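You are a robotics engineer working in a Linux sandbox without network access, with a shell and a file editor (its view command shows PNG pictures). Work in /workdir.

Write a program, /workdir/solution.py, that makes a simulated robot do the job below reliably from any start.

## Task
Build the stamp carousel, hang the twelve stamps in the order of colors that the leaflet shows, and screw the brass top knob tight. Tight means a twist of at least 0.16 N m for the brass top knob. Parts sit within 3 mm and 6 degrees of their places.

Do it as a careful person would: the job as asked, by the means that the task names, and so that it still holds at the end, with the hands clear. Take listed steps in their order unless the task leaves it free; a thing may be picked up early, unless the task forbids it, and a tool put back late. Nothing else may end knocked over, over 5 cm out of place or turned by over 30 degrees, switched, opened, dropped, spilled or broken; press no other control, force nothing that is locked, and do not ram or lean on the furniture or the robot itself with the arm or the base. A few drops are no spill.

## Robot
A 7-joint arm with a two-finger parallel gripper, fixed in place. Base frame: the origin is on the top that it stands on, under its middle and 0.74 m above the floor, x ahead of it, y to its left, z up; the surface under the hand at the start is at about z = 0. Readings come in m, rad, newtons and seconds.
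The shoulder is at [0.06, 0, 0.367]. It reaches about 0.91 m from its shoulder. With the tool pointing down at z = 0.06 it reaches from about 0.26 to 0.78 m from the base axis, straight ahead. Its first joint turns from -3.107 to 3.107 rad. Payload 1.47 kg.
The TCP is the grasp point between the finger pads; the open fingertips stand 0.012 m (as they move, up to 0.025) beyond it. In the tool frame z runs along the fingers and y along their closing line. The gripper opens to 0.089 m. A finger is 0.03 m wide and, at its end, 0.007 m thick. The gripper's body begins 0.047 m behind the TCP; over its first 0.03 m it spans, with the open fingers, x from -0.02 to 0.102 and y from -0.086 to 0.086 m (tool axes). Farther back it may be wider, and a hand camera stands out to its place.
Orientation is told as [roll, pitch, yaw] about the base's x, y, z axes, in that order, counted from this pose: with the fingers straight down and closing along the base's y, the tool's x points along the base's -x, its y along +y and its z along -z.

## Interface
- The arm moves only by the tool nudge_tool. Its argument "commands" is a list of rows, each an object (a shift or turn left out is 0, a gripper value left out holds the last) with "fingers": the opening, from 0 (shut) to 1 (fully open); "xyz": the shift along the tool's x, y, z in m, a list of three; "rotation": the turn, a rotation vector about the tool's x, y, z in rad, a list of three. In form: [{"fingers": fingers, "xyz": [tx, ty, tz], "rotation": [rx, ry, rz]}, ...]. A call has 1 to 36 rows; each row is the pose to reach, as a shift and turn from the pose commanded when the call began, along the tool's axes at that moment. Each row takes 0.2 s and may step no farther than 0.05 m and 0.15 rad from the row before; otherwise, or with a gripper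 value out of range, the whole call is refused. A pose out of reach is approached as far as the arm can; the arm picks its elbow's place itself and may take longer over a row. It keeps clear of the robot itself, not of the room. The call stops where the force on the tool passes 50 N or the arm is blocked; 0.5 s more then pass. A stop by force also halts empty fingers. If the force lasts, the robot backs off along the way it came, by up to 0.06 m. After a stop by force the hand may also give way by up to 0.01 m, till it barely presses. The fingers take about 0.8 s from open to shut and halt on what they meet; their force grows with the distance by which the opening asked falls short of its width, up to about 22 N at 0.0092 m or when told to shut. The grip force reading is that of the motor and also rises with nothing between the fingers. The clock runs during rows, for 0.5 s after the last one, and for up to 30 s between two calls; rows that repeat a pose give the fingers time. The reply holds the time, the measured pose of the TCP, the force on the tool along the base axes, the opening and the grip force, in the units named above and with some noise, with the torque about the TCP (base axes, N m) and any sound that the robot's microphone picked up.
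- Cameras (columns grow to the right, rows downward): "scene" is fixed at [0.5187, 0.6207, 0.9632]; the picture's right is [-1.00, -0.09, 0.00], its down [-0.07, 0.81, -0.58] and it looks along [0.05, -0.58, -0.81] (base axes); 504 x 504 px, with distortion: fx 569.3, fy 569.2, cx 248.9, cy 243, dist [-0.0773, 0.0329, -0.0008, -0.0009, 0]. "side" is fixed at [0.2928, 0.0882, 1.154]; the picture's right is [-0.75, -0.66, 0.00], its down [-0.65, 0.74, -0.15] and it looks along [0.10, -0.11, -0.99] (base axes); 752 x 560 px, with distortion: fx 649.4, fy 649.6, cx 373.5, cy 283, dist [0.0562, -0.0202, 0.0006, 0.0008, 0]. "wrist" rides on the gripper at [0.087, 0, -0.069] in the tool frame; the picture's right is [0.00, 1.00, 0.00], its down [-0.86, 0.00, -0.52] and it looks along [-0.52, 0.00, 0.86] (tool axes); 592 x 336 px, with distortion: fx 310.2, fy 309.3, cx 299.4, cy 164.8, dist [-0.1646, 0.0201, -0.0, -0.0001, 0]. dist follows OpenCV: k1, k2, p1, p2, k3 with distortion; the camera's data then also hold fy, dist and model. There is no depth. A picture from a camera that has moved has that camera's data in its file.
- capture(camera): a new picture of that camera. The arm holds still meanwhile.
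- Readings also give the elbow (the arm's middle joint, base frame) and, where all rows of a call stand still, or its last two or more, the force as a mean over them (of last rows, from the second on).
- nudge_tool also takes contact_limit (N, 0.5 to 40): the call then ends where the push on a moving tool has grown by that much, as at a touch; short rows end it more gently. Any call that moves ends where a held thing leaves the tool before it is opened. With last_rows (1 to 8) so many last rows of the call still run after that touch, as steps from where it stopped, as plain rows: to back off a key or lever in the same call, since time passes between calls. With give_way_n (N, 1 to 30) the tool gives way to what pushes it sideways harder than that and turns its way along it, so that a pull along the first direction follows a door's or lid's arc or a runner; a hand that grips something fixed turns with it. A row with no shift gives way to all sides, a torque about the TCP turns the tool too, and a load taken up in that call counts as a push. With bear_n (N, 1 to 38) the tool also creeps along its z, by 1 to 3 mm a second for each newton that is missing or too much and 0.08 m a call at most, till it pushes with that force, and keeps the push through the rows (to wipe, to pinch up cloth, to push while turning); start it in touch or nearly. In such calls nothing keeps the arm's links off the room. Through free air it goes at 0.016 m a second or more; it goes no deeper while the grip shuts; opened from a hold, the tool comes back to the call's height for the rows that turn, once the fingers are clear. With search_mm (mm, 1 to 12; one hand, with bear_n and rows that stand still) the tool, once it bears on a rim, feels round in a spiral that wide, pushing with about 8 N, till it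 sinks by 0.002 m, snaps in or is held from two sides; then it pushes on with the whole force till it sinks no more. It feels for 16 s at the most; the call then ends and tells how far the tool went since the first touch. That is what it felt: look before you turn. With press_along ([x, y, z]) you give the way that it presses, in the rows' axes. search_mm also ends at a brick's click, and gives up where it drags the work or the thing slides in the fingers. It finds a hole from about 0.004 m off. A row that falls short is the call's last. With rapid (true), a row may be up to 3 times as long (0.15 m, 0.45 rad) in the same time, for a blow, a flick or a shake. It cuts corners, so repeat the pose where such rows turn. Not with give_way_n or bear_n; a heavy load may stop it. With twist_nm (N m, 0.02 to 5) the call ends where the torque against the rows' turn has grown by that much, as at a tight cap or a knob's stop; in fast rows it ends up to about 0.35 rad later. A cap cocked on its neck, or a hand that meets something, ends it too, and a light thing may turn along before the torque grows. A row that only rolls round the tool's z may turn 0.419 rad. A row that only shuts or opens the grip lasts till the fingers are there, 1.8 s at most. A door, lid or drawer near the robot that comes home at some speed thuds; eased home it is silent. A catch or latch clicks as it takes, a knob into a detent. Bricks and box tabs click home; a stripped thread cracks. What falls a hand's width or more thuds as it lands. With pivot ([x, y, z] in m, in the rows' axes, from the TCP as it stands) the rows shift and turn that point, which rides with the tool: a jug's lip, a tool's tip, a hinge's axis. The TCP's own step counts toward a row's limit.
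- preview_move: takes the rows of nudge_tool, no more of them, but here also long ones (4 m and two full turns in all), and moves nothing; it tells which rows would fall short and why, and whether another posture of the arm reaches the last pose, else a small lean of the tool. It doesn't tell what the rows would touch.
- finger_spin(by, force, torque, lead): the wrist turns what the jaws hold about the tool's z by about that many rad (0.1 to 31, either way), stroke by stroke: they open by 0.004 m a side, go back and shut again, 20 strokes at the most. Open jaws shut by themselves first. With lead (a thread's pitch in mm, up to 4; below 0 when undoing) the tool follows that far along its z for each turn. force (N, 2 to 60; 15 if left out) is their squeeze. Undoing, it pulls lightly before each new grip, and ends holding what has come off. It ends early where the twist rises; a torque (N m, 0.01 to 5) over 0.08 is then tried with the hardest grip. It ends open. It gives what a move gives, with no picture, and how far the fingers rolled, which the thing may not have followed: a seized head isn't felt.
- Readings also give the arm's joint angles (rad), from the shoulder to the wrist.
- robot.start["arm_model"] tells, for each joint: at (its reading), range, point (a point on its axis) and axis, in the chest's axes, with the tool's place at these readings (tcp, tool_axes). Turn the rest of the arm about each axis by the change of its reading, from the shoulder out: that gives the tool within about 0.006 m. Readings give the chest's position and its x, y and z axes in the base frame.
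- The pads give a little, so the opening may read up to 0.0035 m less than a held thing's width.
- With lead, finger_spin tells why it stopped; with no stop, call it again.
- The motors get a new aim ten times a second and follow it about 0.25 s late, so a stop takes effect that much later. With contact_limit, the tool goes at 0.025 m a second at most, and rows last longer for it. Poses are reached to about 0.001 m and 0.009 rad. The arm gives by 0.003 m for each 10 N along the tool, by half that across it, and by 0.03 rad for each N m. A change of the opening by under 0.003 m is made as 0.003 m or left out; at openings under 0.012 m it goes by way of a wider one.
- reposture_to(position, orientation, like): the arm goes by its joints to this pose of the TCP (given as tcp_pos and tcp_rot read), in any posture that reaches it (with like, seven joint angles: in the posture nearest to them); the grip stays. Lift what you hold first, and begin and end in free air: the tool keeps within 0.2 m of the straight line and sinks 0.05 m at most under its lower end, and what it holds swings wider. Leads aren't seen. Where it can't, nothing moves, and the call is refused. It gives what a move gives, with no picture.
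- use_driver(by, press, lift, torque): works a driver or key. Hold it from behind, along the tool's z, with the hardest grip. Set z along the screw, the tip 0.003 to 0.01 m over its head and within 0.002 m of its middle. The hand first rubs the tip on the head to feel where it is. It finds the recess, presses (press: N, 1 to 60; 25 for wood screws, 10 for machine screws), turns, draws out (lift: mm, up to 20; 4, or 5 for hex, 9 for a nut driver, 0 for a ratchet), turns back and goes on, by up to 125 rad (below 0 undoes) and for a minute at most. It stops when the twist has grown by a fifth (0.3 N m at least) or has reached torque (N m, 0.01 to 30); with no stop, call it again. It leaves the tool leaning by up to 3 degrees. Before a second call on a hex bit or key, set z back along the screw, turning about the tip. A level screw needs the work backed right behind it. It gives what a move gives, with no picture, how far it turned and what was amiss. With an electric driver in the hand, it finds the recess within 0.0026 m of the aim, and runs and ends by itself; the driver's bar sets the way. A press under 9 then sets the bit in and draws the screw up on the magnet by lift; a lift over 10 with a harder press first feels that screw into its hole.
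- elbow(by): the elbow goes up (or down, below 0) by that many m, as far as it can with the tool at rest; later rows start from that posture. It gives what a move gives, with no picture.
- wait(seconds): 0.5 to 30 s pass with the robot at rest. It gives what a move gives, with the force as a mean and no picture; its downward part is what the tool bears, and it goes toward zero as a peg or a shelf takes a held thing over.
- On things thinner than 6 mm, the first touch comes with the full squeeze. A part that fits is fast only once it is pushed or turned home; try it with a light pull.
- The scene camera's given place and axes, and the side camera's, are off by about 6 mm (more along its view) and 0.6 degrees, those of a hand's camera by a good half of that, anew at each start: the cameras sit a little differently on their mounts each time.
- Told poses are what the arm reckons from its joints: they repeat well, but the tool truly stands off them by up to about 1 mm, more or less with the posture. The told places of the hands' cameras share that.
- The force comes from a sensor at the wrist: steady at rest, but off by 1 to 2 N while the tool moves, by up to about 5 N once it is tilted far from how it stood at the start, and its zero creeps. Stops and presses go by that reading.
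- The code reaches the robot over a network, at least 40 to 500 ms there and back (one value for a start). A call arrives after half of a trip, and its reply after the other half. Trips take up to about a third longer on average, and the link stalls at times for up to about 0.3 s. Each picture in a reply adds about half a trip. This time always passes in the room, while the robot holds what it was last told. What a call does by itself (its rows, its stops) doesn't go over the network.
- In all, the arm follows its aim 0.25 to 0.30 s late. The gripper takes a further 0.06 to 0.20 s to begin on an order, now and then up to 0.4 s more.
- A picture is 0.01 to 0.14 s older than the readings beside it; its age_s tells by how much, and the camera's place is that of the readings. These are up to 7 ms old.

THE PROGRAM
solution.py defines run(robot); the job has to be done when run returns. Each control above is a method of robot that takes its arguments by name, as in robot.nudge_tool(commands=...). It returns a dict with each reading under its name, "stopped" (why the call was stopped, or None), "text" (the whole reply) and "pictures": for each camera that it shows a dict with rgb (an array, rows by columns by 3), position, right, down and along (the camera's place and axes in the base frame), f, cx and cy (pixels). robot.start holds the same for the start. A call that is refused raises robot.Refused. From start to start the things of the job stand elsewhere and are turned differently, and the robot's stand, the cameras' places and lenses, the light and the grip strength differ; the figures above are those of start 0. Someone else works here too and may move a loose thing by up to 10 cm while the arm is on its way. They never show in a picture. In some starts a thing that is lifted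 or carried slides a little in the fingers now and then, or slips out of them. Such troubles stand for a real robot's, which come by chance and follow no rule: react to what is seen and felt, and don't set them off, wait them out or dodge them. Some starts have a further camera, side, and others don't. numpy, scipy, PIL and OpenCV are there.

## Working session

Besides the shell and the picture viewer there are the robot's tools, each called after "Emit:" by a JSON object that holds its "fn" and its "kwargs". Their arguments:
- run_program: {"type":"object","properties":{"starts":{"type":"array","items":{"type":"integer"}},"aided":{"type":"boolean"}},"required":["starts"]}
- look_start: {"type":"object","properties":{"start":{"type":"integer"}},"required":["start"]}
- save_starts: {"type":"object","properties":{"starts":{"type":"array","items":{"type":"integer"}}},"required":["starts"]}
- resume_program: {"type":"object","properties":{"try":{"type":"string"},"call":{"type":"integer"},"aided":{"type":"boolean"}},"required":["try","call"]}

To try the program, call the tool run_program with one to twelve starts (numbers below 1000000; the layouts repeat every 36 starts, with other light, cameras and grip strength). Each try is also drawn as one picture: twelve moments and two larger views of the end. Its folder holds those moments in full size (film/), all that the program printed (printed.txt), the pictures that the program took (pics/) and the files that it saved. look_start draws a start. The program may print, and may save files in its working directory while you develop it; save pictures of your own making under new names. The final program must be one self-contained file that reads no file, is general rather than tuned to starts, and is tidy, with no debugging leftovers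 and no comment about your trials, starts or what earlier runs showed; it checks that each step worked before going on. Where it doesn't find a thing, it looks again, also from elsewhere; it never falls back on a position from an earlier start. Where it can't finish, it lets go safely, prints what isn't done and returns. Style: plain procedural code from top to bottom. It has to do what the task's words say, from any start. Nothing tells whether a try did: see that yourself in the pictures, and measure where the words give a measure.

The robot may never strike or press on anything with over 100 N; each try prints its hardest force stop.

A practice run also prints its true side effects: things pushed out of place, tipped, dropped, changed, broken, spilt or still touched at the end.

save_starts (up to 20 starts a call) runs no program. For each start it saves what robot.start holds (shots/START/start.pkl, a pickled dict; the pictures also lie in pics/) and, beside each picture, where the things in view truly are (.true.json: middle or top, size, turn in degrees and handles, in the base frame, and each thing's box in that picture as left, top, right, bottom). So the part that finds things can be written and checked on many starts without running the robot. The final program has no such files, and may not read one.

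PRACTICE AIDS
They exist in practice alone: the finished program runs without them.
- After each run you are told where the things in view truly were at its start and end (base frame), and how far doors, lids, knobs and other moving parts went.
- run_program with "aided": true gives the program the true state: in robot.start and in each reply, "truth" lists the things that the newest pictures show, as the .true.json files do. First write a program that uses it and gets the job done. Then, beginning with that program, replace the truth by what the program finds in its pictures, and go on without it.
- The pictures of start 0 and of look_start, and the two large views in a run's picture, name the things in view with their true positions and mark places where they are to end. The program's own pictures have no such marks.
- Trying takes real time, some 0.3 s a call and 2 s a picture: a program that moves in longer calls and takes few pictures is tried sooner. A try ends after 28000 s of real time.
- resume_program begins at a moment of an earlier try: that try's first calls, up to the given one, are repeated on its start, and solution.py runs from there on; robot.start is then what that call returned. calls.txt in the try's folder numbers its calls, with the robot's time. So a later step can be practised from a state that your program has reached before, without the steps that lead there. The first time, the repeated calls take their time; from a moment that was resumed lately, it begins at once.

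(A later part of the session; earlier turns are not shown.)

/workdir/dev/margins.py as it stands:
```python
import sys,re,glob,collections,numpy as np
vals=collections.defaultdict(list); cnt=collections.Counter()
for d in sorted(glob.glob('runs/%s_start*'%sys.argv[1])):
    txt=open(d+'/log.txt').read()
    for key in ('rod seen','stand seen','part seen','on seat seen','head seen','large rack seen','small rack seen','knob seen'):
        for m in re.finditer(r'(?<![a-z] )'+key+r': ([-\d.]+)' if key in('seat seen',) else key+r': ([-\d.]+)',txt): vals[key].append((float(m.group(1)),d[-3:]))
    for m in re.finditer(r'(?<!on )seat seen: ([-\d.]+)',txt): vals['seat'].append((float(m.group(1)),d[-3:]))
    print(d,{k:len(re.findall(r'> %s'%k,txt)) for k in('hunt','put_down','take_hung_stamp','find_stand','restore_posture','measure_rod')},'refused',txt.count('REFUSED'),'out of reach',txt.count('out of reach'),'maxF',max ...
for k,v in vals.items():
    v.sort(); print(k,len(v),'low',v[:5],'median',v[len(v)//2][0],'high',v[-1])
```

```bash
cd /workdir && cat src/b_shapes.py src/d_finding.py
```

```text
# ---------------------------------------------------------------- the parts

# Round parts as stacks of convex slices; a slice is a list of (radius, height) rings in mm.
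SLICES = {
    'stand': [[(69.8, 0), (70, 7), (5, 22)], [(4, 23), (4, 227), (2.9, 229)]],
    'long sleeve': [[(10, 0), (10, 49.6)], [(10, 49.6)], [(5.7, 49.6)]],
    'short sleeve': [[(10, 0), (10, 25.6)], [(10, 25.6)], [(5.7, 25.6)]],
    'large rack': [[(13.9, 3.3), (13.9, 19.8)], [(13.9, 19.8)], [(4.1, 19.8)]],
    'small rack': [[(13.9, 3.3), (13.9, 19.8)], [(13.9, 19.8)], [(4.1, 19.8)]],
    'dish': [[(35.7, 12.5)], [(31.3, 2.5)], [(9, 3.5), (9, 27)], [(9, 27)], [(4.1, 27)]],
    'knob': [[(13.8, 0), (14, 18), (8.8, 21.4), (1, 23.4)], [(14, 18)]],
    'stamp': [[(14, 0), (15.2, 3.3), (15.1, 11.8)], [(4.7, 13.5), (4.7, 35)],
              [(10.6, 35.6), (11.7, 40.5), (11.7, 48), (9.7, 53), (6, 55.3)]],
}
SLICES.update(foot=SLICES['stamp'][:1], head=SLICES['stamp'][2:])
# Racks: number of slots, radius of the disc, of a slot's bottom and of a hung stamp.
RACKS = {'large rack': (8, 0.0802, 0.0569, 0.0621), 'small rack': (4, 0.0582, 0.0349, 0.0401)}
DISC, HALF_SLOT, MOUTH = 0.003, 0.0057, 0.0087
HEAD_UNDERSIDE, ROD_TOP, TRAY_FLOOR = 0.0356, 0.229, 0.004
UP = np.array([0.0, 0.0, 1.0])


def turn(vector):
    return Rotation.from_rotvec(vector).as_matrix()


def heading(angle):
    return np.array([np.cos(angle), np.sin(angle), 0.0])


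def wrap(angle, period=2 * np.pi):
    return (angle + period / 2) % period - period / 2


def make_thing(kind, position, yaw=0.0):
    return {'kind': kind, 'p': np.array(position, float), 'R': turn(UP * yaw)}


def yaw_of(thing):
    return np.arctan2(thing['R'][1, 0], thing['R'][0, 0])


def ring_points(rings):
    angles = np.linspace(0, 2 * np.pi, 48, endpoint=False)
    return np.vstack([np.c_[r * np.cos(angles), r * np.sin(angles), np.full(48, z)] for r, z in rings]) / 1000


def disc_outline(kind):
    """Counter-clockwise corners of a rack's slotted disc."""
    slots, radius, bottom, _ = RACKS[kind]
    mouth = np.arcsin(MOUTH / radius)
    throat = radius - 0.005
    wall = [(throat, -HALF_SLOT, 0), (bottom, -HALF_SLOT, 0), (bottom, HALF_SLOT, 0), (throat, HALF_SLOT, 0)]
    rim = [radius * heading(a) for a in np.linspace(mouth, 2 * np.pi / slots - mouth, 5)]
    sector = np.array(wall + rim)
    return np.vstack([sector @ turn(UP * 2 * np.pi * k / slots).T for k in range(slots)])


def box_corners(xs, ys, zs):
    return np.array([(x, y, z) for x in xs for y in ys for z in zs])


def surface_points(profiles):
    """Points all over a round part, about 8 mm apart."""
    points = []
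    for profile in profiles:
        for lower, upper in zip(profile, profile[1:]):
            for r, z in np.linspace(lower, upper, int(np.linalg.norm(upper - lower) / 0.008) + 2):
                points += [r * heading(a) + z * UP
                           for a in np.linspace(0, 2 * np.pi, int(r / 0.0014) + 4, endpoint=False)]
    return np.array(points)


SHEET_LEAN = turn([1.053, 0, 0])
MESHES = {kind: [ring_points(rings) for rings in slices] for kind, slices in SLICES.items()}
MESHES['leaflet'] = [np.array([(x, y, 0) for x in (-0.211, 0.211) for y in (0, 0.304)]) @ SHEET_LEAN.T]
DISCS = {kind: disc_outline(kind) for kind in RACKS}
PROFILES = {kind: [np.array(rings) / 1000 for rings in slices] for kind, slices in SLICES.items()}
for rack_kind, rack_size in RACKS.items():
    PROFILES[rack_kind].append(np.array([(rack_size[1], 0), (rack_size[1], DISC), (0.02, DISC)]))
PROFILES['dish'].append(np.array([(0.0325, 0), (0.038, 0.013)]))
SURFACES = {kind: surface_points(profiles) for kind, profiles in PROFILES.items()}
SURFACES['leaflet'] = box_corners(np.linspace(-0.211, 0.211, 30), np.linspace(0, 0.304, 22), [0]) @ SHEET_LEAN.T
HEIGHTS = {kind: max(mesh[:, 2].max() for mesh in meshes) for kind, meshes in MESHES.items()}
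RADII = {kind: points[:, 0].max() for kind, points in SURFACES.items()}


def pitch_of(kind):
    return 2 * np.pi / RACKS[kind][0]


def middle_of(thing):
    return thing['p'] + HEIGHTS[thing['kind']] / 2 * thing['R'][:, 2]


def is_upright(thing):
    return thing['R'][2, 2] > 0.93


def gap_across(first, second):
    """The level distance between the middles of two things."""
    return np.linalg.norm((middle_of(first) - middle_of(second))[:2])


def runs_into(thing, other):
    """Whether the core of a thing lies partly inside another thing."""
    own = (thing['p'] + (SURFACES[thing['kind']] * (0.5, 0.5, 1)) @ thing['R'].T - other['p']) @ other['R']
    radii, heights = np.hypot(own[:, 0], own[:, 1]), own[:, 2]
    return any((radii < np.interp(heights + 0.002, profile[:, 1], profile[:, 0], 0, 0) - 0.002).any()
               for profile in PROFILES[other['kind']])


LEAST_MATCH = dict({kind: 0.55 for kind in SLICES}, stamp=0.45)
# A round part on its side: how far its axis is turned from the vertical, and the height of its foot's middle.
ON_ITS_SIDE = {'stamp': (1.67, 0.0156), 'long sleeve': (np.pi / 2, 0.01),
               'short sleeve': (np.pi / 2, 0.01), 'knob': (np.pi / 2, 0.014)}
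WIDE_REACHES = (8, 6, 5, 4, 3, 2, 2, 1.5, 1.5)


def is_seen(thing):
    return thing['match'] > LEAST_MATCH[thing['kind']]


def turns_of(thing):
    if abs(thing['R'][2, 2]) < 0.99:
        return np.arange(0, 2 * np.pi, np.pi / 12)
    return np.arange(0, pitch_of(thing['kind']), 0.13) if thing['kind'] in RACKS else (0.0,)


def grid_step(kind):
    return 0.006 if RADII[kind] > 0.05 else 0.004


def discover(views, kind, centre, span, count, known):
    """Up to so many parts of a kind that stand on the trays within a span of the centre, apart from known things."""
    guess = make_thing(kind, [centre[0], centre[1], TRAY_FLOOR])
    found = candidates(views, guess, span, grid_step(kind), count + 4, turns_of(guess), known)
    for thing in found:
        fit(views, [thing], freedom_of(thing), known)
    accepted = []
    for thing in sorted(filter(is_seen, found), key=lambda t: -t['match'] - t['score']):
        if all(gap_across(thing, other) > 0.8 * (RADII[kind] + RADII[other['kind']])
               for other in accepted + list(known)):
            accepted.append(thing)
    return accepted[:count]


def ways_to_rest(kind, place):
    """A part as it may have come to rest at a place: upright, on its side or, if it is flat, leaning on something."""
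    ways = [make_thing(kind, place)]
    if kind in ON_ITS_SIDE:
        tilt, height = ON_ITS_SIDE[kind]
        R = turn([0, tilt, 0])
        ways.append({'kind': kind, 'p': place + height * UP - HEIGHTS[kind] / 2 * R[0, 2] * heading(0), 'R': R})
    else:
        rises = {tilt: RADII[kind] * np.sin(tilt) for tilt in (0.3, 0.6, 0.9, 1.15)}
        ways += [{'kind': kind, 'p': place + rise * UP, 'R': turn([0, tilt, 0])}
                 for tilt, rise in rises.items() if rise < 0.036]
    if kind == 'knob':
        ways.append({'kind': kind, 'p': place + HEIGHTS[kind] * UP, 'R': turn([0, np.pi, 0])})
    return ways


def spot_strays(view, kind, centre, known):
    """The places where one view seems to show a stray part of a kind, in any way to rest, clearest first."""
    found = []
    for guess in ways_to_rest(kind, np.array([centre[0], centre[1], TRAY_FLOOR])):
        found += candidates([view], guess, 0.2, grid_step(kind), 8, turns_of(guess), known, berth=0.012)
    for thing in found:
        leeway = np.maximum(freedom_of(thing), (0, 0, 0.001, 0.03, 0.03, 0)) if kind in ON_ITS_SIDE else ANYHOW
        fit([view], [thing], leeway, known, reaches=(4, 3, 2, 2, 1.5, 1.5) if kind in ON_ITS_SIDE else WIDE_REACHES)
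    return sorted((thing for thing in found if thing['match'] > 0.44 and thing['shown'] > 0.4),
                  key=lambda t: -t['match'])


def pin_down(views, guess, known):
    """The stray part that two near views show by a guess, however high and slanted it rests; None if they show none."""
    kind, level, askew = guess['kind'], [], []
    for floor in (0.0, TRAY_FLOOR, 0.012, 0.024):
        for way in ways_to_rest(kind, middle_of(guess) * (1, 1, 0) + floor * UP):
            found = candidates(views, way, 0.036, grid_step(kind) * 0.75, 2, turns_of(way), known, berth=0.012)
            level += [dict(thing, doubt=0.0) for thing in found if floor <= TRAY_FLOOR]
            askew += [dict(thing, doubt=0.05) for thing in found if floor > 0]
    for thing in level + askew:
        fit(views, [thing], ANYHOW if thing['doubt'] else freedom_of(thing), known, reaches=WIDE_REACHES)
    found = [thing for thing in level + askew if is_seen(thing) and thing['shown'] > 0.4
             and not any(runs_into(thing, other) for other in known)
             and (thing['p'][2] + SURFACES[kind] @ thing['R'][2]).min() > -0.004]
    return max(found, key=lambda thing: thing['match'] * thing['shown'] ** 0.5 - thing['doubt'], default=None)


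# ---------------------------------------------------------------- colours

def head_colour(views, stamp, others=()):
    """The logarithm of a stamp head's colour; None if no view shows it clear of the other things."""
    colours = []
    for view in views:
        points = stamp['p'] + 0.046 * stamp['R'][:, 2] + square(0.005, 0.001) @ camera_of(view)[1].T
        pixels = project(view, points)
        if is_free(view, pixels).all() and not any(hidden(view, points, other).any() for other in others):
            colours.append(np.median(sample(view['rgb'], pixels[None])[0], 0))
    return np.log(np.median(colours, 0) + 12) if colours else None


def colour_gaps(first, second):
    """How unlike each of the first colours is to each of the second; brightness counts less than hue."""
    gaps = np.array(first)[:, None] - np.array(second)[None]
    return np.linalg.norm(gaps - 0.65 * gaps.mean(2, keepdims=True), axis=2)


# ---------------------------------------------------------------- the leaflet

def on_sheet(leaflet, x, y):
    """Points of the leaflet's sheet, counted from the middle of its lower edge."""
    axes = leaflet['R'] @ SHEET_LEAN
    return leaflet['p'] + x[..., None] * axes[:, 0] + y[..., None] * axes[:, 1]


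def drawn_panels(views, leaflet):
    """How much darker the middles of a sheet's twelve panels are than their sides."""
    x, y = np.meshgrid(np.linspace(-0.15, 0.15, 4), np.linspace(0.045, 0.215, 3))
    dx, dy = np.meshgrid(np.r_[-0.046, -0.042, np.linspace(-0.02, 0.02, 5), 0.042, 0.046], np.linspace(-0.02, 0.02, 5))
    points = on_sheet(leaflet, x.reshape(-1, 1) + dx.ravel(), y.reshape(-1, 1) + dy.ravel())
    middle = np.abs(dx.ravel()) < 0.03
    contrasts = []
    for view in views:
        pixels = project(view, points)
        tones = sample(view['tone'], pixels).min(2)[is_free(view, pixels).all(1)]
        if len(tones):
            contrasts += list(np.clip(np.percentile(tones[:, ~middle], 25, axis=1) - tones[:, middle].mean(1),
                                      -0.05, 0.1))
    return sum(contrasts) / (len(contrasts) + 6) / 0.1


def find_leaflet(views, centre):
    """The leaflet, standing anywhere about the centre with its face to the robot's side; None if it isn't seen."""
    guess = make_thing('leaflet', centre, np.arctan2(centre[1], centre[0]) - np.pi / 2)
    found = candidates(views, guess, 0.5, 0.016, 30, np.arange(-2.0, 2.0, 0.07))
    for leaflet in found:
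        fit(views, [leaflet], FLAT_TURNING, reaches=(12, 8, 6, 4, 3, 2))
        leaflet['score'] = leaflet['match'] * drawn_panels(views, leaflet)
    best = max(found, key=lambda leaflet: leaflet['score'])
    return best if best['score'] > 0.12 else None


PLAN_PLACE, PLAN_RADIUS = (0.151, 0.047), 70


def plan_picture(view, leaflet):
    """The leaflet's round drawing from above, seen square-on at two pixels a millimetre; None if it isn't seen."""
    x, y = np.meshgrid(np.arange(-150, 151) / 2000, np.arange(150, -151, -1) / 2000)
    pixels = project(view, on_sheet(leaflet, PLAN_PLACE[0] + x, PLAN_PLACE[1] + y))
    sheet = sample(view['rgb'], pixels).astype(np.float32)
    distance = np.hypot(*np.mgrid[-80:81, -80:81]) / PLAN_RADIUS
    rings = np.array([(170, 120, 40), (25, 25, 25), (110, 110, 110), (210, 210, 210)], np.float32)
    pattern = cv2.GaussianBlur(rings[np.searchsorted([0.175, 0.46, 1.0], distance)], (0, 0), 2)
    likeness = cv2.matchTemplate(sheet, pattern, cv2.TM_CCOEFF_NORMED)
    row, column = np.unravel_index(np.argmax(likeness), likeness.shape)
    window = np.s_[row:row + 161, column:column + 161]
    if likeness.max() < 0.6 or not is_free(view, pixels[window][distance < 0.9]).all():
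        return None
    return sheet[window]


def plan_colours(picture):
    """The colours in the drawing, counter-clockwise: eight on the large rack, then four on the small one."""
    spots = [(k * np.pi / 4, 0.79) for k in range(8)] + [(k * np.pi / 2, 0.53) for k in range(4)]
    middles = np.array([80 + PLAN_RADIUS * radius * np.array([np.sin(angle), np.cos(angle)])
                        for angle, radius in spots])
    return np.log(np.median(sample(picture, middles[:, None] + square(3, 1)[:, :2]), 1) + 12)
```

```bash
cd /workdir && cat src/c_vision.py; cat dev/dbg.py; cat dev/e22.py
```

```text
# ---------------------------------------------------------------- pictures

def nearest_rotation(matrix):
    u, _, v = np.linalg.svd(np.array(matrix, float))
    return u @ v


def told_camera(picture):
    """The place of a picture's camera and its axes (right, down, along) as columns."""
    axes = nearest_rotation([picture['right'], picture['down'], picture['along']]).T
    return np.array(picture['position'], float), axes


def finger_hulls(opening):
    """Convex blocks, in the tool frame, that cover what the hand camera sees of the fingers."""
    tip = fingertip(opening)
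    blocks = []
    for side in (-1, 1):
        inner = opening / 2
        pad = np.vstack([box_corners((-0.015, 0.015), side * np.array([inner, inner + 0.007]), [tip]),
                         box_corners((-0.015, 0.015), side * np.array([inner, inner + 0.014]),
                                     [tip - 0.010, tip - 0.045])])
        knuckle = box_corners((-0.015, 0.016), side * np.array([inner + 0.002, inner + 0.028]),
                              [tip - 0.037, tip - 0.06])
        blocks += [pad, knuckle]
    return blocks


def fingertip(opening):
    """How far the fingertips stand beyond the TCP."""
    return 0.025 - 0.013 * (opening / 0.089) ** 3


def develop(picture, focal, size):
    """Turns a picture into an undistorted view with the given focal length and size."""
    lens = np.array([[picture['f'], 0, picture['cx']], [0, picture.get('fy', picture['f']), picture['cy']], [0, 0, 1]])
    centre = np.array(size) / 2
    ideal = np.array([[focal, 0, centre[0]], [0, focal, centre[1]], [0, 0, 1]])
    map_x, map_y = cv2.initUndistortRectifyMap(lens, np.array(picture.get('dist', np.zeros(5)), float), None, ideal,
                                               size, cv2.CV_32FC1)
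    rgb = np.asarray(picture['rgb'], np.float32)
    rows, columns = rgb.shape[:2]
    image = np.clip(cv2.remap(rgb, map_x, map_y, cv2.INTER_CUBIC, borderMode=cv2.BORDER_REPLICATE), 0, 255)
    inside = (map_x > 3) & (map_x < columns - 4) & (map_y > 3) & (map_y < rows - 4)
    tone = cv2.GaussianBlur(np.sqrt(image / np.percentile(rgb, 75) + 0.03), (0, 0), 0.7).astype(np.float32)
    return {'rgb': image.round().astype(np.uint8), 'tone': tone, 'free': inside, 'focal': focal, 'centre': centre}


def fixed_view(picture):
    place, axes = told_camera(picture)
    view = develop(picture, picture['f'], np.shape(picture['rgb'])[1::-1])
    return dict(view, tool_p=np.zeros(3), tool_R=np.eye(3), mount={'p': place, 'R': axes})


def hand_view(picture, told, mount, opening):
    """A view from the hand camera, with the fingers masked; told is the mount that the picture's data assume."""
    place, axes = told_camera(picture)
    tool_R = axes @ told['R'].T
    view = dict(develop(picture, 310.0, (760, 420)), tool_p=place - tool_R @ told['p'], tool_R=tool_R, mount=mount)
    fingers = np.zeros(view['free'].shape, np.uint8)
    for block in finger_hulls(opening):
        cv2.fillConvexPoly(fingers, cv2.convexHull(project(in_hand(view), block).astype(np.int32)), 1)
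    view['free'] &= cv2.dilate(fingers, np.ones((2 * mount['slack'] + 1,) * 2, np.uint8)) == 0
    return view


def in_hand(view):
    """The same view with the tool frame as its world."""
    return dict(view, tool_p=np.zeros(3), tool_R=np.eye(3))


def camera_of(view):
    return view['tool_p'] + view['tool_R'] @ view['mount']['p'], view['tool_R'] @ view['mount']['R']


def project(view, points):
    place, axes = camera_of(view)
    local = (points - place) @ axes
    return view['centre'] + view['focal'] * local[..., :2] / np.maximum(local[..., 2:], 1e-3)


def sample(image, pixels, outside=0):
    """Bilinear samples at an array of pixels (rows by columns by 2)."""
    return cv2.remap(image, pixels.astype(np.float32), None, cv2.INTER_LINEAR, borderValue=(outside,) * 3)


def is_free(view, pixels):
    rows, columns = view['free'].shape
    u, v = np.round(pixels[..., 0]).astype(int), np.round(pixels[..., 1]).astype(int)
    within = (u >= 0) & (u < columns) & (v >= 0) & (v < rows)
    return within & view['free'][np.clip(v, 0, rows - 1), np.clip(u, 0, columns - 1)]


# ---------------------------------------------------------------- outlines

def hull_indices(pixels):
    return cv2.convexHull(pixels.astype(np.float32), returnPoints=False).ravel()


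def covered(pixels, hull, margin):
    """Which pixels lie in a convex polygon or within the margin of it."""
    if len(hull) < 3:
        return np.zeros(len(pixels), bool)
    side = np.roll(hull, -1, 0) - hull
    outward = np.c_[side[:, 1], -side[:, 0]] / (np.linalg.norm(side, axis=1)[:, None] + 1e-9)
    return (pixels @ outward.T - (hull * outward).sum(1)).max(1) < margin


def along_polygon(view, corners, spacing):
    """Evenly spread points on a closed polygon, with the side that each lies on and its normal in the picture."""
    pixels = project(view, corners)
    side = np.roll(pixels, -1, 0) - pixels
    length = np.linalg.norm(side, axis=1) + 1e-9
    ends = np.cumsum(length)
    count = int(np.clip(ends[-1] / spacing, 10, 400 / spacing))
    marks = (np.arange(count) + 0.5) * ends[-1] / count
    index = np.searchsorted(ends, marks)
    share = 1 - (ends[index] - marks) / length[index]
    points = corners[index] + share[:, None] * (np.roll(corners, -1, 0) - corners)[index]
    return points, index, np.c_[side[index, 1], -side[index, 0]] / length[index, None]


def hidden(view, points, thing):
    """Which points a thing hides in a view."""
    place, axes = camera_of(view)
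    meshes = MESHES['stand'][1:] if thing['kind'] == 'stand' else list(MESHES[thing['kind']])
    if thing['kind'] in RACKS:
        meshes.append(np.vstack([DISCS[thing['kind']], DISCS[thing['kind']] + DISC * UP]))
    pixels, behind = project(view, points), np.zeros(len(points), bool)
    for mesh in meshes:
        corners = thing['p'] + mesh @ thing['R'].T
        nearest = ((corners - place) @ axes[:, 2]).min()
        hull = project(view, corners)
        if nearest > 0.01 and np.all(hull.max(0) > pixels.min(0)) and np.all(hull.min(0) < pixels.max(0)):
            behind |= (covered(pixels, hull[hull_indices(hull)], 2.0) & ((points - place) @ axes[:, 2] > nearest)
                       & (points[:, 2] < corners[:, 2].max()))
    return behind


def own_outline(view, thing, spacing):
    """Points of a thing that make edges in a view, and the edges' normals in the picture."""
    place, axes = camera_of(view)
    eye = (place - thing['p']) @ thing['R']
    meshes = MESHES[thing['kind']]
    pieces, hulls = [], []
    for mesh in meshes:
        corners = thing['p'] + mesh @ thing['R'].T
        pixels = project(view, corners)
        order = hull_indices(pixels)
        hulls.append(pixels[order])
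        flat = np.ptp(mesh[:, 2]) == 0
        if len(order) < 3 or (flat and eye[2] < mesh[0, 2] + 0.008) or ((corners - place) @ axes[:, 2]).min() < 0.02:
            pieces.append((np.zeros((0, 3)), np.zeros((0, 2))))
        else:
            pieces.append(along_polygon(view, corners[order], spacing)[::2])
    gaps = [abs(eye[2] - mesh[:, 2].mean()) for mesh in meshes]
    if thing['kind'] in RACKS:
        disc = DISCS[thing['kind']] + DISC * UP
        points, index, normals = along_polygon(view, thing['p'] + disc @ thing['R'].T, spacing / 2)
        wall = np.cross(np.roll(disc, -1, 0) - disc, UP)
        facing = (wall * (eye - disc)).sum(1) / np.linalg.norm(wall, axis=1) / abs(eye[2])
        clean = facing[index] < 0.12
        pieces.append((points[clean], normals[clean]))
        gaps.append(np.inf)
    kept = []
    for k, (points, normals) in enumerate(pieces):
        pixels = project(view, points)
        keep = np.ones(len(points), bool)
        for j, hull in enumerate(hulls):
            if gaps[j] < gaps[k] and np.ptp(meshes[j][:, 2]) > 0:
                keep &= ~covered(pixels, hull, 1.5)
        kept.append((points[keep], normals[keep]))
    return np.vstack([k[0] for k in kept]), np.vstack([k[1] for k in kept])


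def together(thing, riders):
    """A copy of a thing that is sought as one body with other things."""
    return dict(thing, riders=[dict(rider, p=(rider['p'] - thing['p']) @ thing['R'], R=thing['R'].T @ rider['R'])
                               for rider in riders])


def outline(view, thing, others=(), spacing=2.0):
    """The outline of a thing and its riders, as far as they and the other things don't hide it."""
    group = [thing] + [dict(rider, p=thing['p'] + thing['R'] @ rider['p'], R=thing['R'] @ rider['R'])
                       for rider in thing.get('riders', ())]
    pieces = [own_outline(view, member, spacing) for member in group]
    points, normals = np.vstack([piece[0] for piece in pieces]), np.vstack([piece[1] for piece in pieces])
    owners = np.concatenate([np.full(len(piece[0]), k) for k, piece in enumerate(pieces)])
    for k, other in enumerate(group + [other for other in others if other is not thing]):
        if (owners != k).any() and np.linalg.norm((other['p'] - thing['p'])[:2]) < 0.3:
            keep = (owners == k) | ~hidden(view, points, other)
            points, normals, owners = points[keep], normals[keep], owners[keep]
    return points, normals


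# ---------------------------------------------------------------- fitting outlines to edges

def edge_offsets(view, pixels, normals, reach):
    """For each pixel, how far along its normal the best edge lies, and how clear that edge is (0 to 1)."""
    steps = np.arange(-reach - 1, reach + 1.01, 0.5)
    tangents = np.c_[-normals[:, 1], normals[:, 0]]
    lines = pixels[:, None] + steps[None, :, None] * normals[:, None]
    profile = sum(sample(view['tone'], lines + shift * tangents[:, None]) for shift in (-1, 0, 1)) / 3
    across = (sample(view['tone'], lines + tangents[:, None])
              - sample(view['tone'], lines - tangents[:, None]))[:, 1:-1] / 2
    slope = np.linalg.norm(profile[:, 2:] - profile[:, :-2], axis=2)
    left, middle, right = slope[:, :-2], slope[:, 1:-1], slope[:, 2:]
    aligned = middle > 1.5 * np.linalg.norm(across, axis=2)[:, 1:-1]
    clearness = middle ** 2 / (middle ** 2 + 0.025 ** 2) * ((middle >= left) & (middle > right) & aligned)
    best = np.argmax(clearness * middle ** 0.25 * np.exp(-0.5 * (steps[2:-2] / reach) ** 2), 1)
    pick = np.arange(len(pixels)), best
    bend = np.minimum(left[pick] - 2 * middle[pick] + right[pick], -1e-6)
    return steps[2:-2][best] + np.clip(0.25 * (left[pick] - right[pick]) / bend, -0.5, 0.5), clearness[pick]


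def edge_pairs(view, thing, others, reach):
    """Pairs a thing's outline with the edges near it: points in the thing's own frame, and where they are seen."""
    points, normals = outline(view, thing, others)
    pixels = project(view, points)
    seen = is_free(view, pixels)
    points, normals, pixels = points[seen], normals[seen], pixels[seen]
    offsets, clearness = edge_offsets(view, pixels, normals, reach) if len(points) else (np.zeros(0), np.zeros(0))
    return {'view': view, 'own': (points - thing['p']) @ thing['R'], 'normals': normals, 'clearness': clearness,
            'offsets': offsets, 'seen': pixels + offsets[:, None] * normals}


def adjust(things, pairs, leeway, moved, tolerance):
    """One least-squares step on the things' poses and the camera's mount, in units of their leeway."""
    normal, right = np.eye(len(leeway)), -moved
    for k, thing in enumerate(things):
        columns = np.r_[6 * k:6 * k + 6, len(leeway) - 6:len(leeway)]
        for pair in pairs[k]:
            mount, normals = pair['view']['mount'], pair['normals']
            arms = pair['own'] @ thing['R'].T
            offsets = ((pair['seen'] - project(pair['view'], thing['p'] + arms)) * normals).sum(1)
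            place, axes = camera_of(pair['view'])
            local = (thing['p'] + arms - place) @ axes
            in_depth = -(normals * local[:, :2]).sum(1) / local[:, 2]
            slope = pair['view']['focal'] * np.c_[normals, in_depth] / local[:, 2:]
            world = slope @ axes.T
            slopes = np.c_[world, np.cross(arms, world), -slope, -np.cross(local, slope)] * leeway[columns]
            weighted = slopes.T * pair['clearness'] / (1 + (offsets / tolerance) ** 2)
            normal[np.ix_(columns, columns)] += weighted @ slopes
            right[columns] += weighted @ offsets
    step = np.linalg.solve(normal, right)
    changes = (step * leeway).reshape(-1, 6)
    for thing, change in zip(things, changes):
        thing['p'] = thing['p'] + change[:3]
        thing['R'] = turn(change[3:]) @ thing['R']
    if changes[-1].any():
        mount['p'] = mount['p'] + mount['R'] @ changes[-1, :3]
        mount['R'] = mount['R'] @ turn(changes[-1, 3:])
    return moved + step


def fit(views, things, freedom, others=(), mount_freedom=np.zeros(6), reaches=(4, 3, 2, 2, 1.5, 1.5)):
    """Moves things, and the camera on its mount if asked, till their outlines lie on the edges in the views.

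    freedom gives the leeway of a thing along and about x, y and z. Each thing gets 'shown', the share of
    its outline that is in view, and 'match', the share of that which lies on edges."""
    leeway = np.r_[np.tile(freedom, len(things)), mount_freedom]
    moved = np.zeros(len(leeway))
    for reach in reaches:
        pairs = [[edge_pairs(view, thing, others, reach) for view in views] for thing in things]
        for _ in range(2):
            moved = adjust(things, pairs, leeway, moved, 0.4 * reach)
    for thing, found in zip(things, pairs):
        hits = np.concatenate([pair['clearness'] * (np.abs(pair['offsets']) < 1.1) for pair in found])
        thing['match'] = hits.sum() / max(len(hits), 25)
        thing['shown'] = len(hits) / max(sum(len(own_outline(view, thing, 2.0)[0]) for view in views), 1)


# ---------------------------------------------------------------- searching for things

def edge_field(view, blur):
    """The edge direction at each pixel as a doubled angle, longer for clearer edges; stored as 128 + 100 times it."""
    if ('field', blur) not in view:
        tone = cv2.GaussianBlur(view['tone'], (0, 0), 0.6 * blur)
        gx, gy = cv2.Sobel(tone, -1, 1, 0, scale=blur / 8), cv2.Sobel(tone, -1, 0, 1, scale=blur / 8)
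        xx, xy, yy = (gx * gx).sum(2), (gx * gy).sum(2), (gy * gy).sum(2)
        power = xx + yy
        floor = 0.02 ** 2 + 0.3 * cv2.dilate(power, np.ones((2 * int(blur) + 3,) * 2, np.uint8))
        field = np.dstack([1.3 * (xx - yy) / (power + floor), 2.6 * xy / (power + floor), np.ones_like(xx)])
        view['field', blur] = np.clip(100 * field * view['free'][..., None] + 128.5, 0, 255).astype(np.uint8)
    return view['field', blur]


def scan(views, thing, shifts, step, others):
    """How well a thing's outline lies on edges when it is moved by each of the shifts."""
    total, weight = np.zeros(len(shifts)), np.zeros(len(shifts))
    for view in views:
        place, axes = camera_of(view)
        ends = thing['p'] + np.outer([0, HEIGHTS[thing['kind']]], thing['R'][:, 2])
        depth = np.mean((ends - place) @ axes[:, 2])
        if depth < 0.03 or np.all(np.abs(project(view, ends) / view['centre'] - 1).max(1) > 1.3 + 12 * step / depth):
            continue
        blur = min(2 ** (np.round(2 * np.log2(max(0.6 * step * view['focal'] / depth, 1))) / 2), 8)
        points, normals = outline(view, thing, others, 6.0)
        if len(points) < 6:
            continue
        found = (sample(edge_field(view, blur), project(view, points + shifts[:, None]), 128) - np.float32(128)) / 100
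        total += (found[..., 0] @ (normals[:, 0] ** 2 - normals[:, 1] ** 2)
                  + found[..., 1] @ (2 * normals[:, 0] * normals[:, 1])) / len(points)
        weight += found[..., 2].mean(1)
    return total / (weight + 0.25)


def square(half, step):
    line = np.arange(-round(half / step), round(half / step) + 1) * step
    return np.array([(x, y, 0.0) for x in line for y in line])


def candidates(views, thing, span, step, count, turns=(0.0,), known=(), others=(), berth=1.0):
    """The most likely poses of a thing within a span of where it is, best first.

    Places on known things are left out, but only those within the berth of their middles."""
    tile = min(span, 12 * step)
    shifts = square(tile, step)
    found = []
    for middle in square(np.ceil((span - tile) / (2 * tile) - 0.01) * 2 * tile, 2 * tile):
        if np.linalg.norm(middle) > span + tile:
            continue
        places = middle_of(thing) + middle + shifts
        taken = sum(np.linalg.norm((places - middle_of(other))[:, :2], axis=1) < min(RADII[other['kind']], berth)
                    for other in known)
        for angle in turns:
            R = turn(UP * angle) @ thing['R']
            trial = dict(thing, R=R, p=middle_of(thing) + middle - HEIGHTS[thing['kind']] / 2 * R[:, 2])
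            scores = scan(views, trial, shifts, step, others) - taken
            for _ in range(min(count, 4)):
                best = np.argmax(scores)
                found.append(dict(trial, p=trial['p'] + shifts[best], score=scores[best]))
                scores[np.linalg.norm(shifts - shifts[best], axis=1) < 0.02] = -1
    chosen = []
    for trial in sorted(found, key=lambda f: -f['score']):
        if len(chosen) < count and all(np.linalg.norm(middle_of(trial) - middle_of(c)) > 0.015 for c in chosen):
            chosen.append(trial)
    return chosen


FLAT = np.array([0.02, 0.02, 0, 0, 0, 0])
FLAT_TURNING = np.array([0.02, 0.02, 0, 0, 0, 0.2])
FALLEN = np.array([0.02, 0.02, 0.0003, 0.01, 0.01, 0.2])
ANYHOW = np.array([0.01, 0.01, 0.01, 0.1, 0.1, 0.2])


def freedom_of(thing):
    if not is_upright(thing):
        return FALLEN
    return FLAT_TURNING if thing['kind'] in RACKS else FLAT


def settle(views, thing, others=(), span=0.004):
    """A copy of a thing, fitted to the views near where it is believed to be."""
    others = [other for other in others if other is not thing]
    turns = (0.0,) if is_upright(thing) else np.linspace(-0.3, 0.3, 7)
    if thing['kind'] in RACKS:
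        turns = np.arange(-0.5, 0.5, 0.05 / pitch_of(thing['kind'])) * pitch_of(thing['kind'])
    step = 0.001 if span < 0.013 and len(turns) == 1 else 0.002
    trials = [dict(thing)] + candidates(views, thing, span, step, 1, turns, others=others)
    fit(views, trials, freedom_of(thing), others)
    return max(trials, key=lambda trial: trial['match'])


MOUNT_LEEWAY = np.array([0.003, 0.003, 0.005, 0.006, 0.006, 0.006])


def calibrate(views, things):
    """Finds where the hand camera truly sits, as that place from which all views agree on the things."""
    pairs = []
    for thing in things:
        others = [other for other in things if other is not thing]
        copies = [settle([view], thing, others, 0.012) for view in views]
        pairs.append([edge_pairs(view, copy, others, 1.5) for view, copy in zip(views, copies) if copy['match'] > 0.5])
    leeway = np.r_[np.tile(FLAT, len(things)), MOUNT_LEEWAY]
    moved = np.zeros(len(leeway))
    for tolerance in (8, 6, 4, 2, 1, 1):
        moved = adjust(things, pairs, leeway, moved, tolerance)
    fit(views, things, FLAT, things, MOUNT_LEEWAY, (2, 1.5, 1.5))


# ---- debugging wrapper (development only)
import pickle as _pk, time as _time, traceback as _tb, builtins as _bi
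np.set_printoptions(precision=4,suppress=True,linewidth=220)
_log=open('log.txt','w',buffering=1); _depth=[0]
def L(*a): _bi.print(*a,file=_log)
def print(*a): L('PRINT',*a); _bi.print('t%.0f'%state['reply']['time'],*a)
def _short(a):
    if isinstance(a,dict) and 'kind' in a: return '%s@%s'%(a.get('name',a['kind']),np.round(a['p'],4))
    if isinstance(a,dict) and 'poses' in a: return str({k:round(float(v),3) for k,v in a.items() if k not in('poses','thing')})
    if isinstance(a,(float,np.floating)): return '%.4f'%a
    if isinstance(a,(str,int,bool)): return str(a)
    if isinstance(a,np.ndarray) and a.size<=3: return str(a)
    return ''
def _trace(name):
    f=globals()[name]
    def g(*a,**k):
        L('>'*(_depth[0]+1),name,*[s for s in map(_short,a) if s]); _depth[0]+=1; old=state.get('tag'); state['tag']=name
        try: r=f(*a,**k)
        finally: _depth[0]-=1; state['tag']=old
        notes=[(key,state.pop(key)) for key in list(state) if key.endswith(' seen') or key=='in hand']
        if notes or _short(r): L('<'*(_depth[0]+1),name,_short(r),*['%s: %s'%(k,' '.join(map(_short,v))) for k,v in notes])
        if name in('survey','read_leaflet'): L(*[_short(t)+' m%.2f'%t.get('match',0) for t in state['things']+[state['stand'],state['leaflet']]]); L('mount',state['mount']['p']-state['told']['p'],Rotation.from_matrix(state['told']['R'].T@state['mount']['R']).as_rotvec())
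        return r
    globals()[name]=g
for _n in 'survey look_round measure_rod read_leaflet hunt plan_grasp pick lift release put_down thread lower_to_seat see_rack insert_stamp take_hung_stamp inspect_slot seat_stamp is_on_its_seat has_stayed find_stand screw_on see_knob restore_posture let_go'.split()+globals().get('_MORE',[]):
    if _n in globals(): _trace(_n)
def _plain(t): return {k:v for k,v in t.items() if k!='rack'}
_CAP=globals().get('_CAP',260)
def _held_truth(r):
    h=holding(); T=r.get('truth')
    if h is None or not T: return ''
    m=middle_of(in_world(h)); t=min(T,key=lambda t:np.linalg.norm(t['centre']-m)); d=t['centre']-m
    return 'true-held %s world %s tool %s %s'%(t['name'],d,state['R'].T@d,{k:v for k,v in t.items() if k not in('name','centre','box')}) if np.linalg.norm(d)<0.03 else ''
class Spy:
    def __init__(s,r): s.r=r; s.start=r.start; s.Refused=r.Refused; s.n=0; s.k=0; s.truth=r.start.get('truth')
    def __getattr__(s,name):
        f=getattr(s.r,name)
        def g(**kw):
            try: r=f(**kw)
            except s.Refused as e: L('   REFUSED',name,e); raise
            s.n+=1
            if name=='capture':
                for c,p in r['pictures'].items():
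                    p=dict(p); p['w']=state['reply']['gripper_width']; p['truth']=r.get('truth'); p['tag']=state.get('tag',''); p['n']=s.n; p['mount']=dict(state.get('mount',{})); p['told']=state.get('told'); p['camera']=c
                    p['things']=[_plain(t) for t in state['things']]; p['stand']=state['stand']; p['leaflet']=state['leaflet']; p['rgb']=cv2.imencode('.png',p['rgb'])[1]
                    s.k+=1; _pk.dump(p,open('v%03d.pkl'%s.k,'wb')); L('   [%d] picture v%03d %s'%(s.n,s.k,c),_held_truth(r))
                    if s.k>_CAP: raise MemoryError('picture cap')
            else:
                ex=[l[:150] for l in r['text'].split('\n') if l.split(':')[0] not in ('time','tcp_pos','tcp_rot','contact_force','moment','gripper_width','gripper_force','joint angles','elbow','chest position','chest axes',"joints allow a turn about the tool's z of",'mean force')]
                ex=[l.replace('the force on the tool changed by as much as was asked; the commanded pose now lies on the row\'s line, as far along as the tool got','touch') for l in ex]
                L('   [%d] %s%s t%.0f'%(s.n,name[:5],len(kw.get('commands',[])),r['time']),r['tcp_pos'],np.round(r['tcp_rot'],2).tolist(),'F',r['contact_force'],'w',r['gripper_width'],'q',np.round(r['joint angles'],1).tolist(),*ex)
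                if 'heard' in r['text']: _bi.print('t%.0f'%r['time'],[l for l in ex if 'heard' in l])
            return r
        return g
_run=run
def run(robot):
    try: _run(Spy(robot))
    except Exception: L(_tb.format_exc()); _bi.print(_tb.format_exc()[-500:])

# ---- experiment: let parts go on purpose, to practise the recovery
import random as _random
_CAP=420
_MORE=['fetch','part_in_the_way']
_ODDS={'stamp':0.05,'knob':0.3,'large rack':0.7,'small rack':0.8,'dish':0.8}
_inj={'done':set(),'armed':None}
_lift0,_follow0=lift,follow
def lift(robot):
    h=holding(); rnd=_inj.setdefault('rng',_random.Random(int(state['stand']['p'][0]*1e3)+23))
    _inj['armed']=None
    if id(h) not in _inj['done']:
        _inj['done'].add(id(h))
        if rnd.random()<_ODDS.get(h['kind'],0.15): _inj['armed']=rnd.choice([rnd.randint(6,12),rnd.randint(6,16),rnd.randint(6,24)])
    _lift0(robot)
def follow(robot,poses,opening=None,**options):
    n=_inj['armed']
    if n is not None and holding() is not None and state.get('tag') not in ('seat_stamp','lower_to_seat','put_down'):
        if n<=len(poses):
            _inj['armed']=None; h=holding()
            _follow0(robot,poses[:n],opening,**options)
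            print('DROP',h['name'],np.round(in_world(h)['p'],3))
            set_fingers(robot,GRIPS[h['kind']][0]+0.012); set_fingers(robot,0); check_grip()
            return _follow0(robot,poses[n:],opening,**options)
        _inj['armed']-=len(poses)
    return _follow0(robot,poses,opening,**options)
```

```bash
cd /workdir && ls runs/021* | head -30; cat dev/lg.sh; cat dev/show.py; python dev/margins.py 019 | head -40
```

```text
runs/021_start13:
calls.txt
film
film.png
log.txt
pics
printed.txt
solution.py
v001.pkl
v002.pkl
v003.pkl
v004.pkl
v005.pkl
v006.pkl
v007.pkl
v008.pkl
v009.pkl
v010.pkl
v011.pkl
v012.pkl
v013.pkl
v014.pkl
v015.pkl
v016.pkl
v017.pkl
v018.pkl
v019.pkl
v020.pkl
v021.pkl
v022.pkl
#!/bin/bash
# lg.sh run pattern before after [nth]
f=/workdir/runs/$1/log.txt; n=$(grep -n -- "$2" $f | sed -n "${5:-1}p" | cut -d: -f1)
sed -n "$((n>$3 ? n-$3 : 1)),$((n+$4))p" $f | sed -e "s/the commanded pose is now the measured one//; s/stamp for slot /st/g; s/ of the \(.\)[a-z]* rack/\1/g; s/  */ /g" | cut -c1-${W:-230}
import sys; sys.path.insert(0,'/workdir')
from tools import *
run=glob.glob('runs/%s'%sys.argv[1])[0]; ims=[]
ids=[]
for a in sys.argv[2].split(','):
    ids+= list(range(int(a.split('-')[0]),int(a.split('-')[1])+1)) if '-' in a else [int(a)]
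k=float(sys.argv[4]) if len(sys.argv)>4 else 1
for i in ids:
    p=pickle.load(open(f'{run}/v{i:03d}.pkl','rb')); p['rgb']=p['rgb'] if p['rgb'].ndim==3 else cv2.imdecode(p['rgb'],1); im=cv2.resize(p['rgb'],None,fx=k,fy=k,interpolation=cv2.INTER_AREA if k<1 else cv2.INTER_CUBIC); cv2.putText(im,f"{i} {p['tag']}",(5,15),0,.5,(0,255,0)); ims.append(im)
save('a.png',grid(ims,int(sys.argv[3]) if len(sys.argv)>3 else 3))
runs/019_start100 {'hunt': 0, 'put_down': 0, 'take_hung_stamp': 0, 'find_stand': 0, 'restore_posture': 0, 'measure_rod': 7} refused 0 out of reach 0 maxF 6.8
runs/019_start101 {'hunt': 1, 'put_down': 0, 'take_hung_stamp': 0, 'find_stand': 0, 'restore_posture': 4, 'measure_rod': 7} refused 0 out of reach 0 maxF 10.2
runs/019_start102 {'hunt': 0, 'put_down': 0, 'take_hung_stamp': 0, 'find_stand': 0, 'restore_posture': 2, 'measure_rod': 7} refused 0 out of reach 0 maxF 6.8
runs/019_start103 {'hunt': 0, 'put_down': 0, 'take_hung_stamp': 1, 'find_stand': 0, 'restore_posture': 3, 'measure_rod': 7} refused 0 out of reach 0 maxF 7.2
runs/019_start104 {'hunt': 1, 'put_down': 0, 'take_hung_stamp': 0, 'find_stand': 0, 'restore_posture': 4, 'measure_rod': 7} refused 0 out of reach 0 maxF 7.9
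runs/019_start105 {'hunt': 0, 'put_down': 0, 'take_hung_stamp': 0, 'find_stand': 0, 'restore_posture': 2, 'measure_rod': 7} refused 0 out of reach 0 maxF 7.3
runs/019_start106 {'hunt': 0, 'put_down': 0, 'take_hung_stamp': 0, 'find_stand': 0, 'restore_posture': 2, 'measure_rod': 7} refused 0 out of reach 0 maxF 7.2
runs/019_start107 {'hunt': 0, 'put_down': 0, 'take_hung_stamp': 0, 'find_stand': 0, 'restore_posture': 5, 'measure_rod': 7} refused 0 out of reach 0 maxF 7.4
runs/019_start108 {'hunt': 2, 'put_down': 3, 'take_hung_stamp': 1, 'find_stand': 0, 'restore_posture': 7, 'measure_rod': 7} refused 0 out of reach 0 maxF 7.8
runs/019_start109 {'hunt': 0, 'put_down': 0, 'take_hung_stamp': 1, 'find_stand': 0, 'restore_posture': 3, 'measure_rod': 7} refused 0 out of reach 0 maxF 4.7
runs/019_start110 {'hunt': 3, 'put_down': 2, 'take_hung_stamp': 0, 'find_stand': 0, 'restore_posture': 8, 'measure_rod': 7} refused 0 out of reach 0 maxF 2.6
runs/019_start111 {'hunt': 0, 'put_down': 0, 'take_hung_stamp': 0, 'find_stand': 0, 'restore_posture': 3, 'measure_rod': 7} refused 0 out of reach 0 maxF 7.5
rod seen 84 low [(0.616, '105'), (0.6941, '108'), (0.7022, '105'), (0.7128, '109'), (0.7129, '105')] median 0.8242 high (0.9458, '102')
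stand seen 84 low [(0.5198, '105'), (0.5216, '108'), (0.5449, '107'), (0.571, '100'), (0.5768, '105')] median 0.6858 high (0.9474, '102')
part seen 240 low [(0.5405, '106'), (0.5656, '100'), (0.5701, '110'), (0.5749, '109'), (0.5781, '106')] median 0.7961 high (0.9862, '105')
on seat seen 72 low [(0.6226, '110'), (0.6346, '100'), (0.6361, '108'), (0.6397, '102'), (0.6412, '109')] median 0.7314 high (0.9105, '102')
head seen 150 low [(0.6476, '106'), (0.6797, '110'), (0.6895, '102'), (0.6954, '100'), (0.7094, '109')] median 0.9137 high (0.9929, '107')
large rack seen 318 low [(0.6589, '103'), (0.6679, '110'), (0.6789, '108'), (0.6854, '106'), (0.6943, '103')] median 0.7973 high (0.9178, '104')
small rack seen 114 low [(0.6103, '103'), (0.6232, '103'), (0.6328, '106'), (0.6421, '103'), (0.7004, '103')] median 0.7896 high (0.9183, '108')
knob seen 12 low [(0.7284, '106'), (0.753, '103'), (0.7547, '110'), (0.755, '107'), (0.7723, '111')] median 0.7951 high (0.8197, '102')
seat 84 low [(-0.002, '108'), (-0.0016, '102'), (-0.0015, '103'), (-0.0014, '102'), (-0.0014, '106')] median -0.0003 high (0.0052, '101')
```

```bash
cd /workdir && cat runs/021_start23/printed.txt | cut -c1-200 | tail -20; W=220 bash dev/lg.sh 021_start23 "DROP dish" 4 45
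```

```text
t180 DROP large rack [0.771 0.313 0.09 ]
t181 ['heard: thud']
t183 Trying again: the large rack slipped out of the fingers.
t594 DROP small rack [0.663 0.313 0.212]
t595 ['heard: thud']
t596 Trying again: the small rack slipped out of the fingers.
t852 DROP dish [0.498 0.129 0.263]
t853 ['heard: thud']
t855 Trying again: the dish slipped out of the fingers.
t1414 Trying again: the dish can't be found.
t2015 Trying again: the dish can't be found.
t2911 Trying again: the dish can't be found.
t3242 Trying again: the dish can't be found.
t3431 Not done: picture cap. The knob isn't tight; not in place: dish, knob.
 [357] picture v082 wrist 
>> has_stayed
<< has_stayed stand seen: 0.6940 [ 0.0008 -0.0001 0. ]
 [358] nudge6 t852 [0.498, 0.1305, 0.2983] [-0.01, -0.06, -1.14] F [0.3, 0.1, -0.6] w 0.018 q [0.9, -0.0, -0.6, 2.1, -0.1, 1.0, -1.6] hardest press of base, trunk or arm so far: 51 N stops so far: 1
PRINT DROP dish [0.498 0.129 0.263]
 [359] nudge1 t853 [0.4984, 0.1302, 0.2985] [-0.01, -0.06, -1.14] F [0.3, -0.1, 0.0] w 0.03 q [0.9, -0.0, -0.6, 2.1, -0.1, 1.0, -1.6] heard: thud hardest press of base, trunk or arm so far: 51 N stops so far: 1
 [360] nudge1 t855 [0.4983, 0.1302, 0.2984] [-0.01, -0.06, -1.14] F [0.1, -0.2, 0.2] w 0.0 q [0.9, -0.0, -0.6, 2.1, -0.1, 1.0, -1.6] hardest press of base, trunk or arm so far: 51 N stops so far: 1
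PRINT Trying again: the dish slipped out of the fingers.
 [361] nudge1 t856 [0.4983, 0.1302, 0.2984] [-0.01, -0.06, -1.14] F [0.3, -0.3, 0.1] w 0.034 q [0.9, -0.0, -0.6, 2.1, -0.1, 1.0, -1.6] hardest press of base, trunk or arm so far: 51 N stops so far: 1
 [362] nudge5 t858 [0.4977, 0.1328, 0.3389] [-0.01, -0.06, -1.14] F [0.2, -0.3, 0.0] w 0.034 q [0.9, -0.1, -0.5, 2.1, -0.1, 1.1, -1.6] hardest press of base, trunk or arm so far: 51 N stops so far: 1
> is_on_its_seat dish@[0.4987 0.1281 0.2632]
 [363] nudge5 t860 [0.4884, 0.1319, 0.307] [-0.0, -0.05, -0.84] F [0.2, 0.1, 0.1] w 0.0888 q [0.9, -0.1, -0.5, 2.2, -0.1, 1.0, -1.9] hardest press of base, trunk or arm so far: 51 N stops so far: 1
 [364] picture v083 wrist 
 [365] nudge12 t864 [0.5137, 0.1332, 0.3077] [-0.0, -0.05, -2.24] F [0.2, 0.2, -0.2] w 0.0888 q [0.8, 0.1, -0.5, 2.0, 0.0, 1.1, -0.6] hardest press of base, trunk or arm so far: 51 N stops so far: 1
 [366] picture v084 wrist 
 [367] nudge7 t867 [0.4991, 0.1372, 0.3076] [0.0, -0.06, -1.53] F [0.2, 0.2, -0.4] w 0.0888 q [0.8, 0.0, -0.5, 2.1, -0.1, 1.1, -1.2] hardest press of base, trunk or arm so far: 51 N stops so far: 1
 [368] picture v085 wrist 
 [369] nudge12 t870 [0.4832, 0.1196, 0.3073] [0.0, -0.05, -0.14] F [0.0, -0.2, -0.3] w 0.0888 q [0.8, -0.1, -0.5, 2.2, -0.1, 1.0, -2.6] hardest press of base, trunk or arm so far: 51 N stops so far: 1
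 [370] picture v086 wrist 
< is_on_its_seat False on seat seen: 0.1577 [0.0052 0.0031 0. ]
> thread dish@[0.4987 0.1281 0.2632]
>> fetch dish@[0.4987 0.1281 0.2632]
>>> pick dish@[0.4987 0.1281 0.2632]
>>>> hunt dish@[0.4987 0.1281 0.2632]
 [371] nudge9 t874 [0.378, 0.2556, 0.1706] [0.0, -0.56, -0.81] F [0.7, 0.7, 0.3] w 0.0888 q [1.0, 0.2, -0.1, 2.4, -0.8, 0.8, -0.8] hardest press of base, trunk or arm so far: 51 N stops so far: 1
 [372] picture v087 wrist 
 [373] nudge10 t878 [0.5634, 0.2908, 0.1709] [0.0, -0.56, -1.96] F [0.3, 0.4, 0.1] w 0.0888 q [0.8, 1.0, -0.2, 1.0, -0.1, 1.6, -0.6] hardest press of base, trunk or arm so far: 51 N stops so far: 1
 [374] picture v088 wrist 
 [375] nudge13 t892 [0.4837, -0.0777, 0.1684] [-0.0, -0.05, -2.72] F [-0.1, -0.3, 0.1] w 0.0888 q [0.3, 0.2, -0.5, 2.3, 0.1, 0.7, -0.7] hardest press of base, trunk or arm so far: 51 N stops so far: 1
 [376] picture v089 wrist 
 [377] nudge12 t896 [0.456, -0.0664, 0.1689] [-0.0, -0.06, -1.31] F [0.2, -0.2, 0.1] w 0.0888 q [0.2, 0.1, -0.4, 2.5, -0.1, 0.6, -1.9] hardest press of base, trunk or arm so far: 51 N stops so far: 1
 [378] picture v090 wrist 
 [379] nudge9 t904 [0.2672, 0.1519, 0.1697] [-0.0, -0.06, -0.36] F [0.5, -0.2, 0.0] w 0.0888 q [0.7, -0.5, -0.1, 3.0, -0.2, 0.6, -2.0] hardest press of base, trunk or arm so far: 51 N stops so far: 1
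 [380] picture v091 wrist 
 [381] nudge20 t910 [0.3123, 0.153, 0.1698] [-0.0, -0.05, -2.84] F [0.1, -0.1, 0.2] w 0.0888 q [0.3, -0.3, 0.2, 2.8, 0.1, 0.6, 0.1] hardest press of base, trunk or arm so far: 51 N stops so far: 1
 [382] picture v092 wrist 
 [383] nudge10 t920 [0.2508, 0.2072, 0.1692] [-0.0, -0.06, -1.73] F [0.1, 0.1, 0.0] w 0.0888 q [0.6, -0.3, 0.3, 2.9, 0.1, 0.6, -0.6] hardest press of base, trunk or arm so far: 51 N stops so far: 1
 [384] picture v093 wrist 
 [385] nudge12 t924 [0.2253, 0.19, 0.1693] [0.0, -0.06, -0.33] F [0.1, 0.4, -0.2] w 0.0888 q [0.9, -0.5, 0.0, 3.0, -0.1, 0.6, -1.9] hardest press of base, trunk or arm so far: 51 N stops so far: 1
 [386] picture v094 wrist 
 [387] nudge4 t934 [0.3252, 0.1241, 0.1891] [-0.0, -0.06, 0.01] F [-0.3, 0.1, 0.0] w 0.0888 q [0.7, -0.4, -0.3, 2.9, -0.3, 0.6, -2.5] hardest press of base, trunk or arm so far: 51 N stops so far: 1
 [388] picture v095 wrist 
 [389] nudge22 t939 [0.3708, 0.1359, 0.1891] [-0.0, -0.06, -2.73] F [0.1, -0.3, -0.1] w 0.0888 q [0.4, -0.2, 0.0, 2.6, 0.0, 0.7, -0.0] hardest press of base, trunk or arm so far: 51 N stops so far: 1
 [390] picture v096 wrist 
 [391] nudge12 t950 [0.7127, 0.1991, 0.2336] [-0.0, -0.06, -1.78] F [0.2, -0.1, 0.2] w 0.0888 q [0.3, 0.9, 0.1, 0.9, -0.1, 1.3, -1.0] hardest press of base, trunk or arm so far: 51 N stops so far: 1
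 [392] picture v097 wrist 
 [393] nudge8 t953 [0.6528, 0.1849, 0.234] [0.0, -0.06, -0.9] F [0.0, 0.1, -0.2] w 0.0888 q [0.1, 0.6, 0.2, 1.5, -0.2, 1.0, -1.8] hardest press of base, trunk or arm so far: 51 N stops so far: 1
 [394] picture v098 wrist 
 [395] nudge11 t970 [0.6058, 0.1973, 0.1615] [0.0, -0.56, -1.93] F [0.2, 0.5, 0.2] w 0.0888 q [0.5, 0.9, -0.0, 1.1, -0.3, 1.5, -0.6] hardest press of base, trunk or arm so far: 51 N stops so far: 1
 [396] picture v099 wrist 
```

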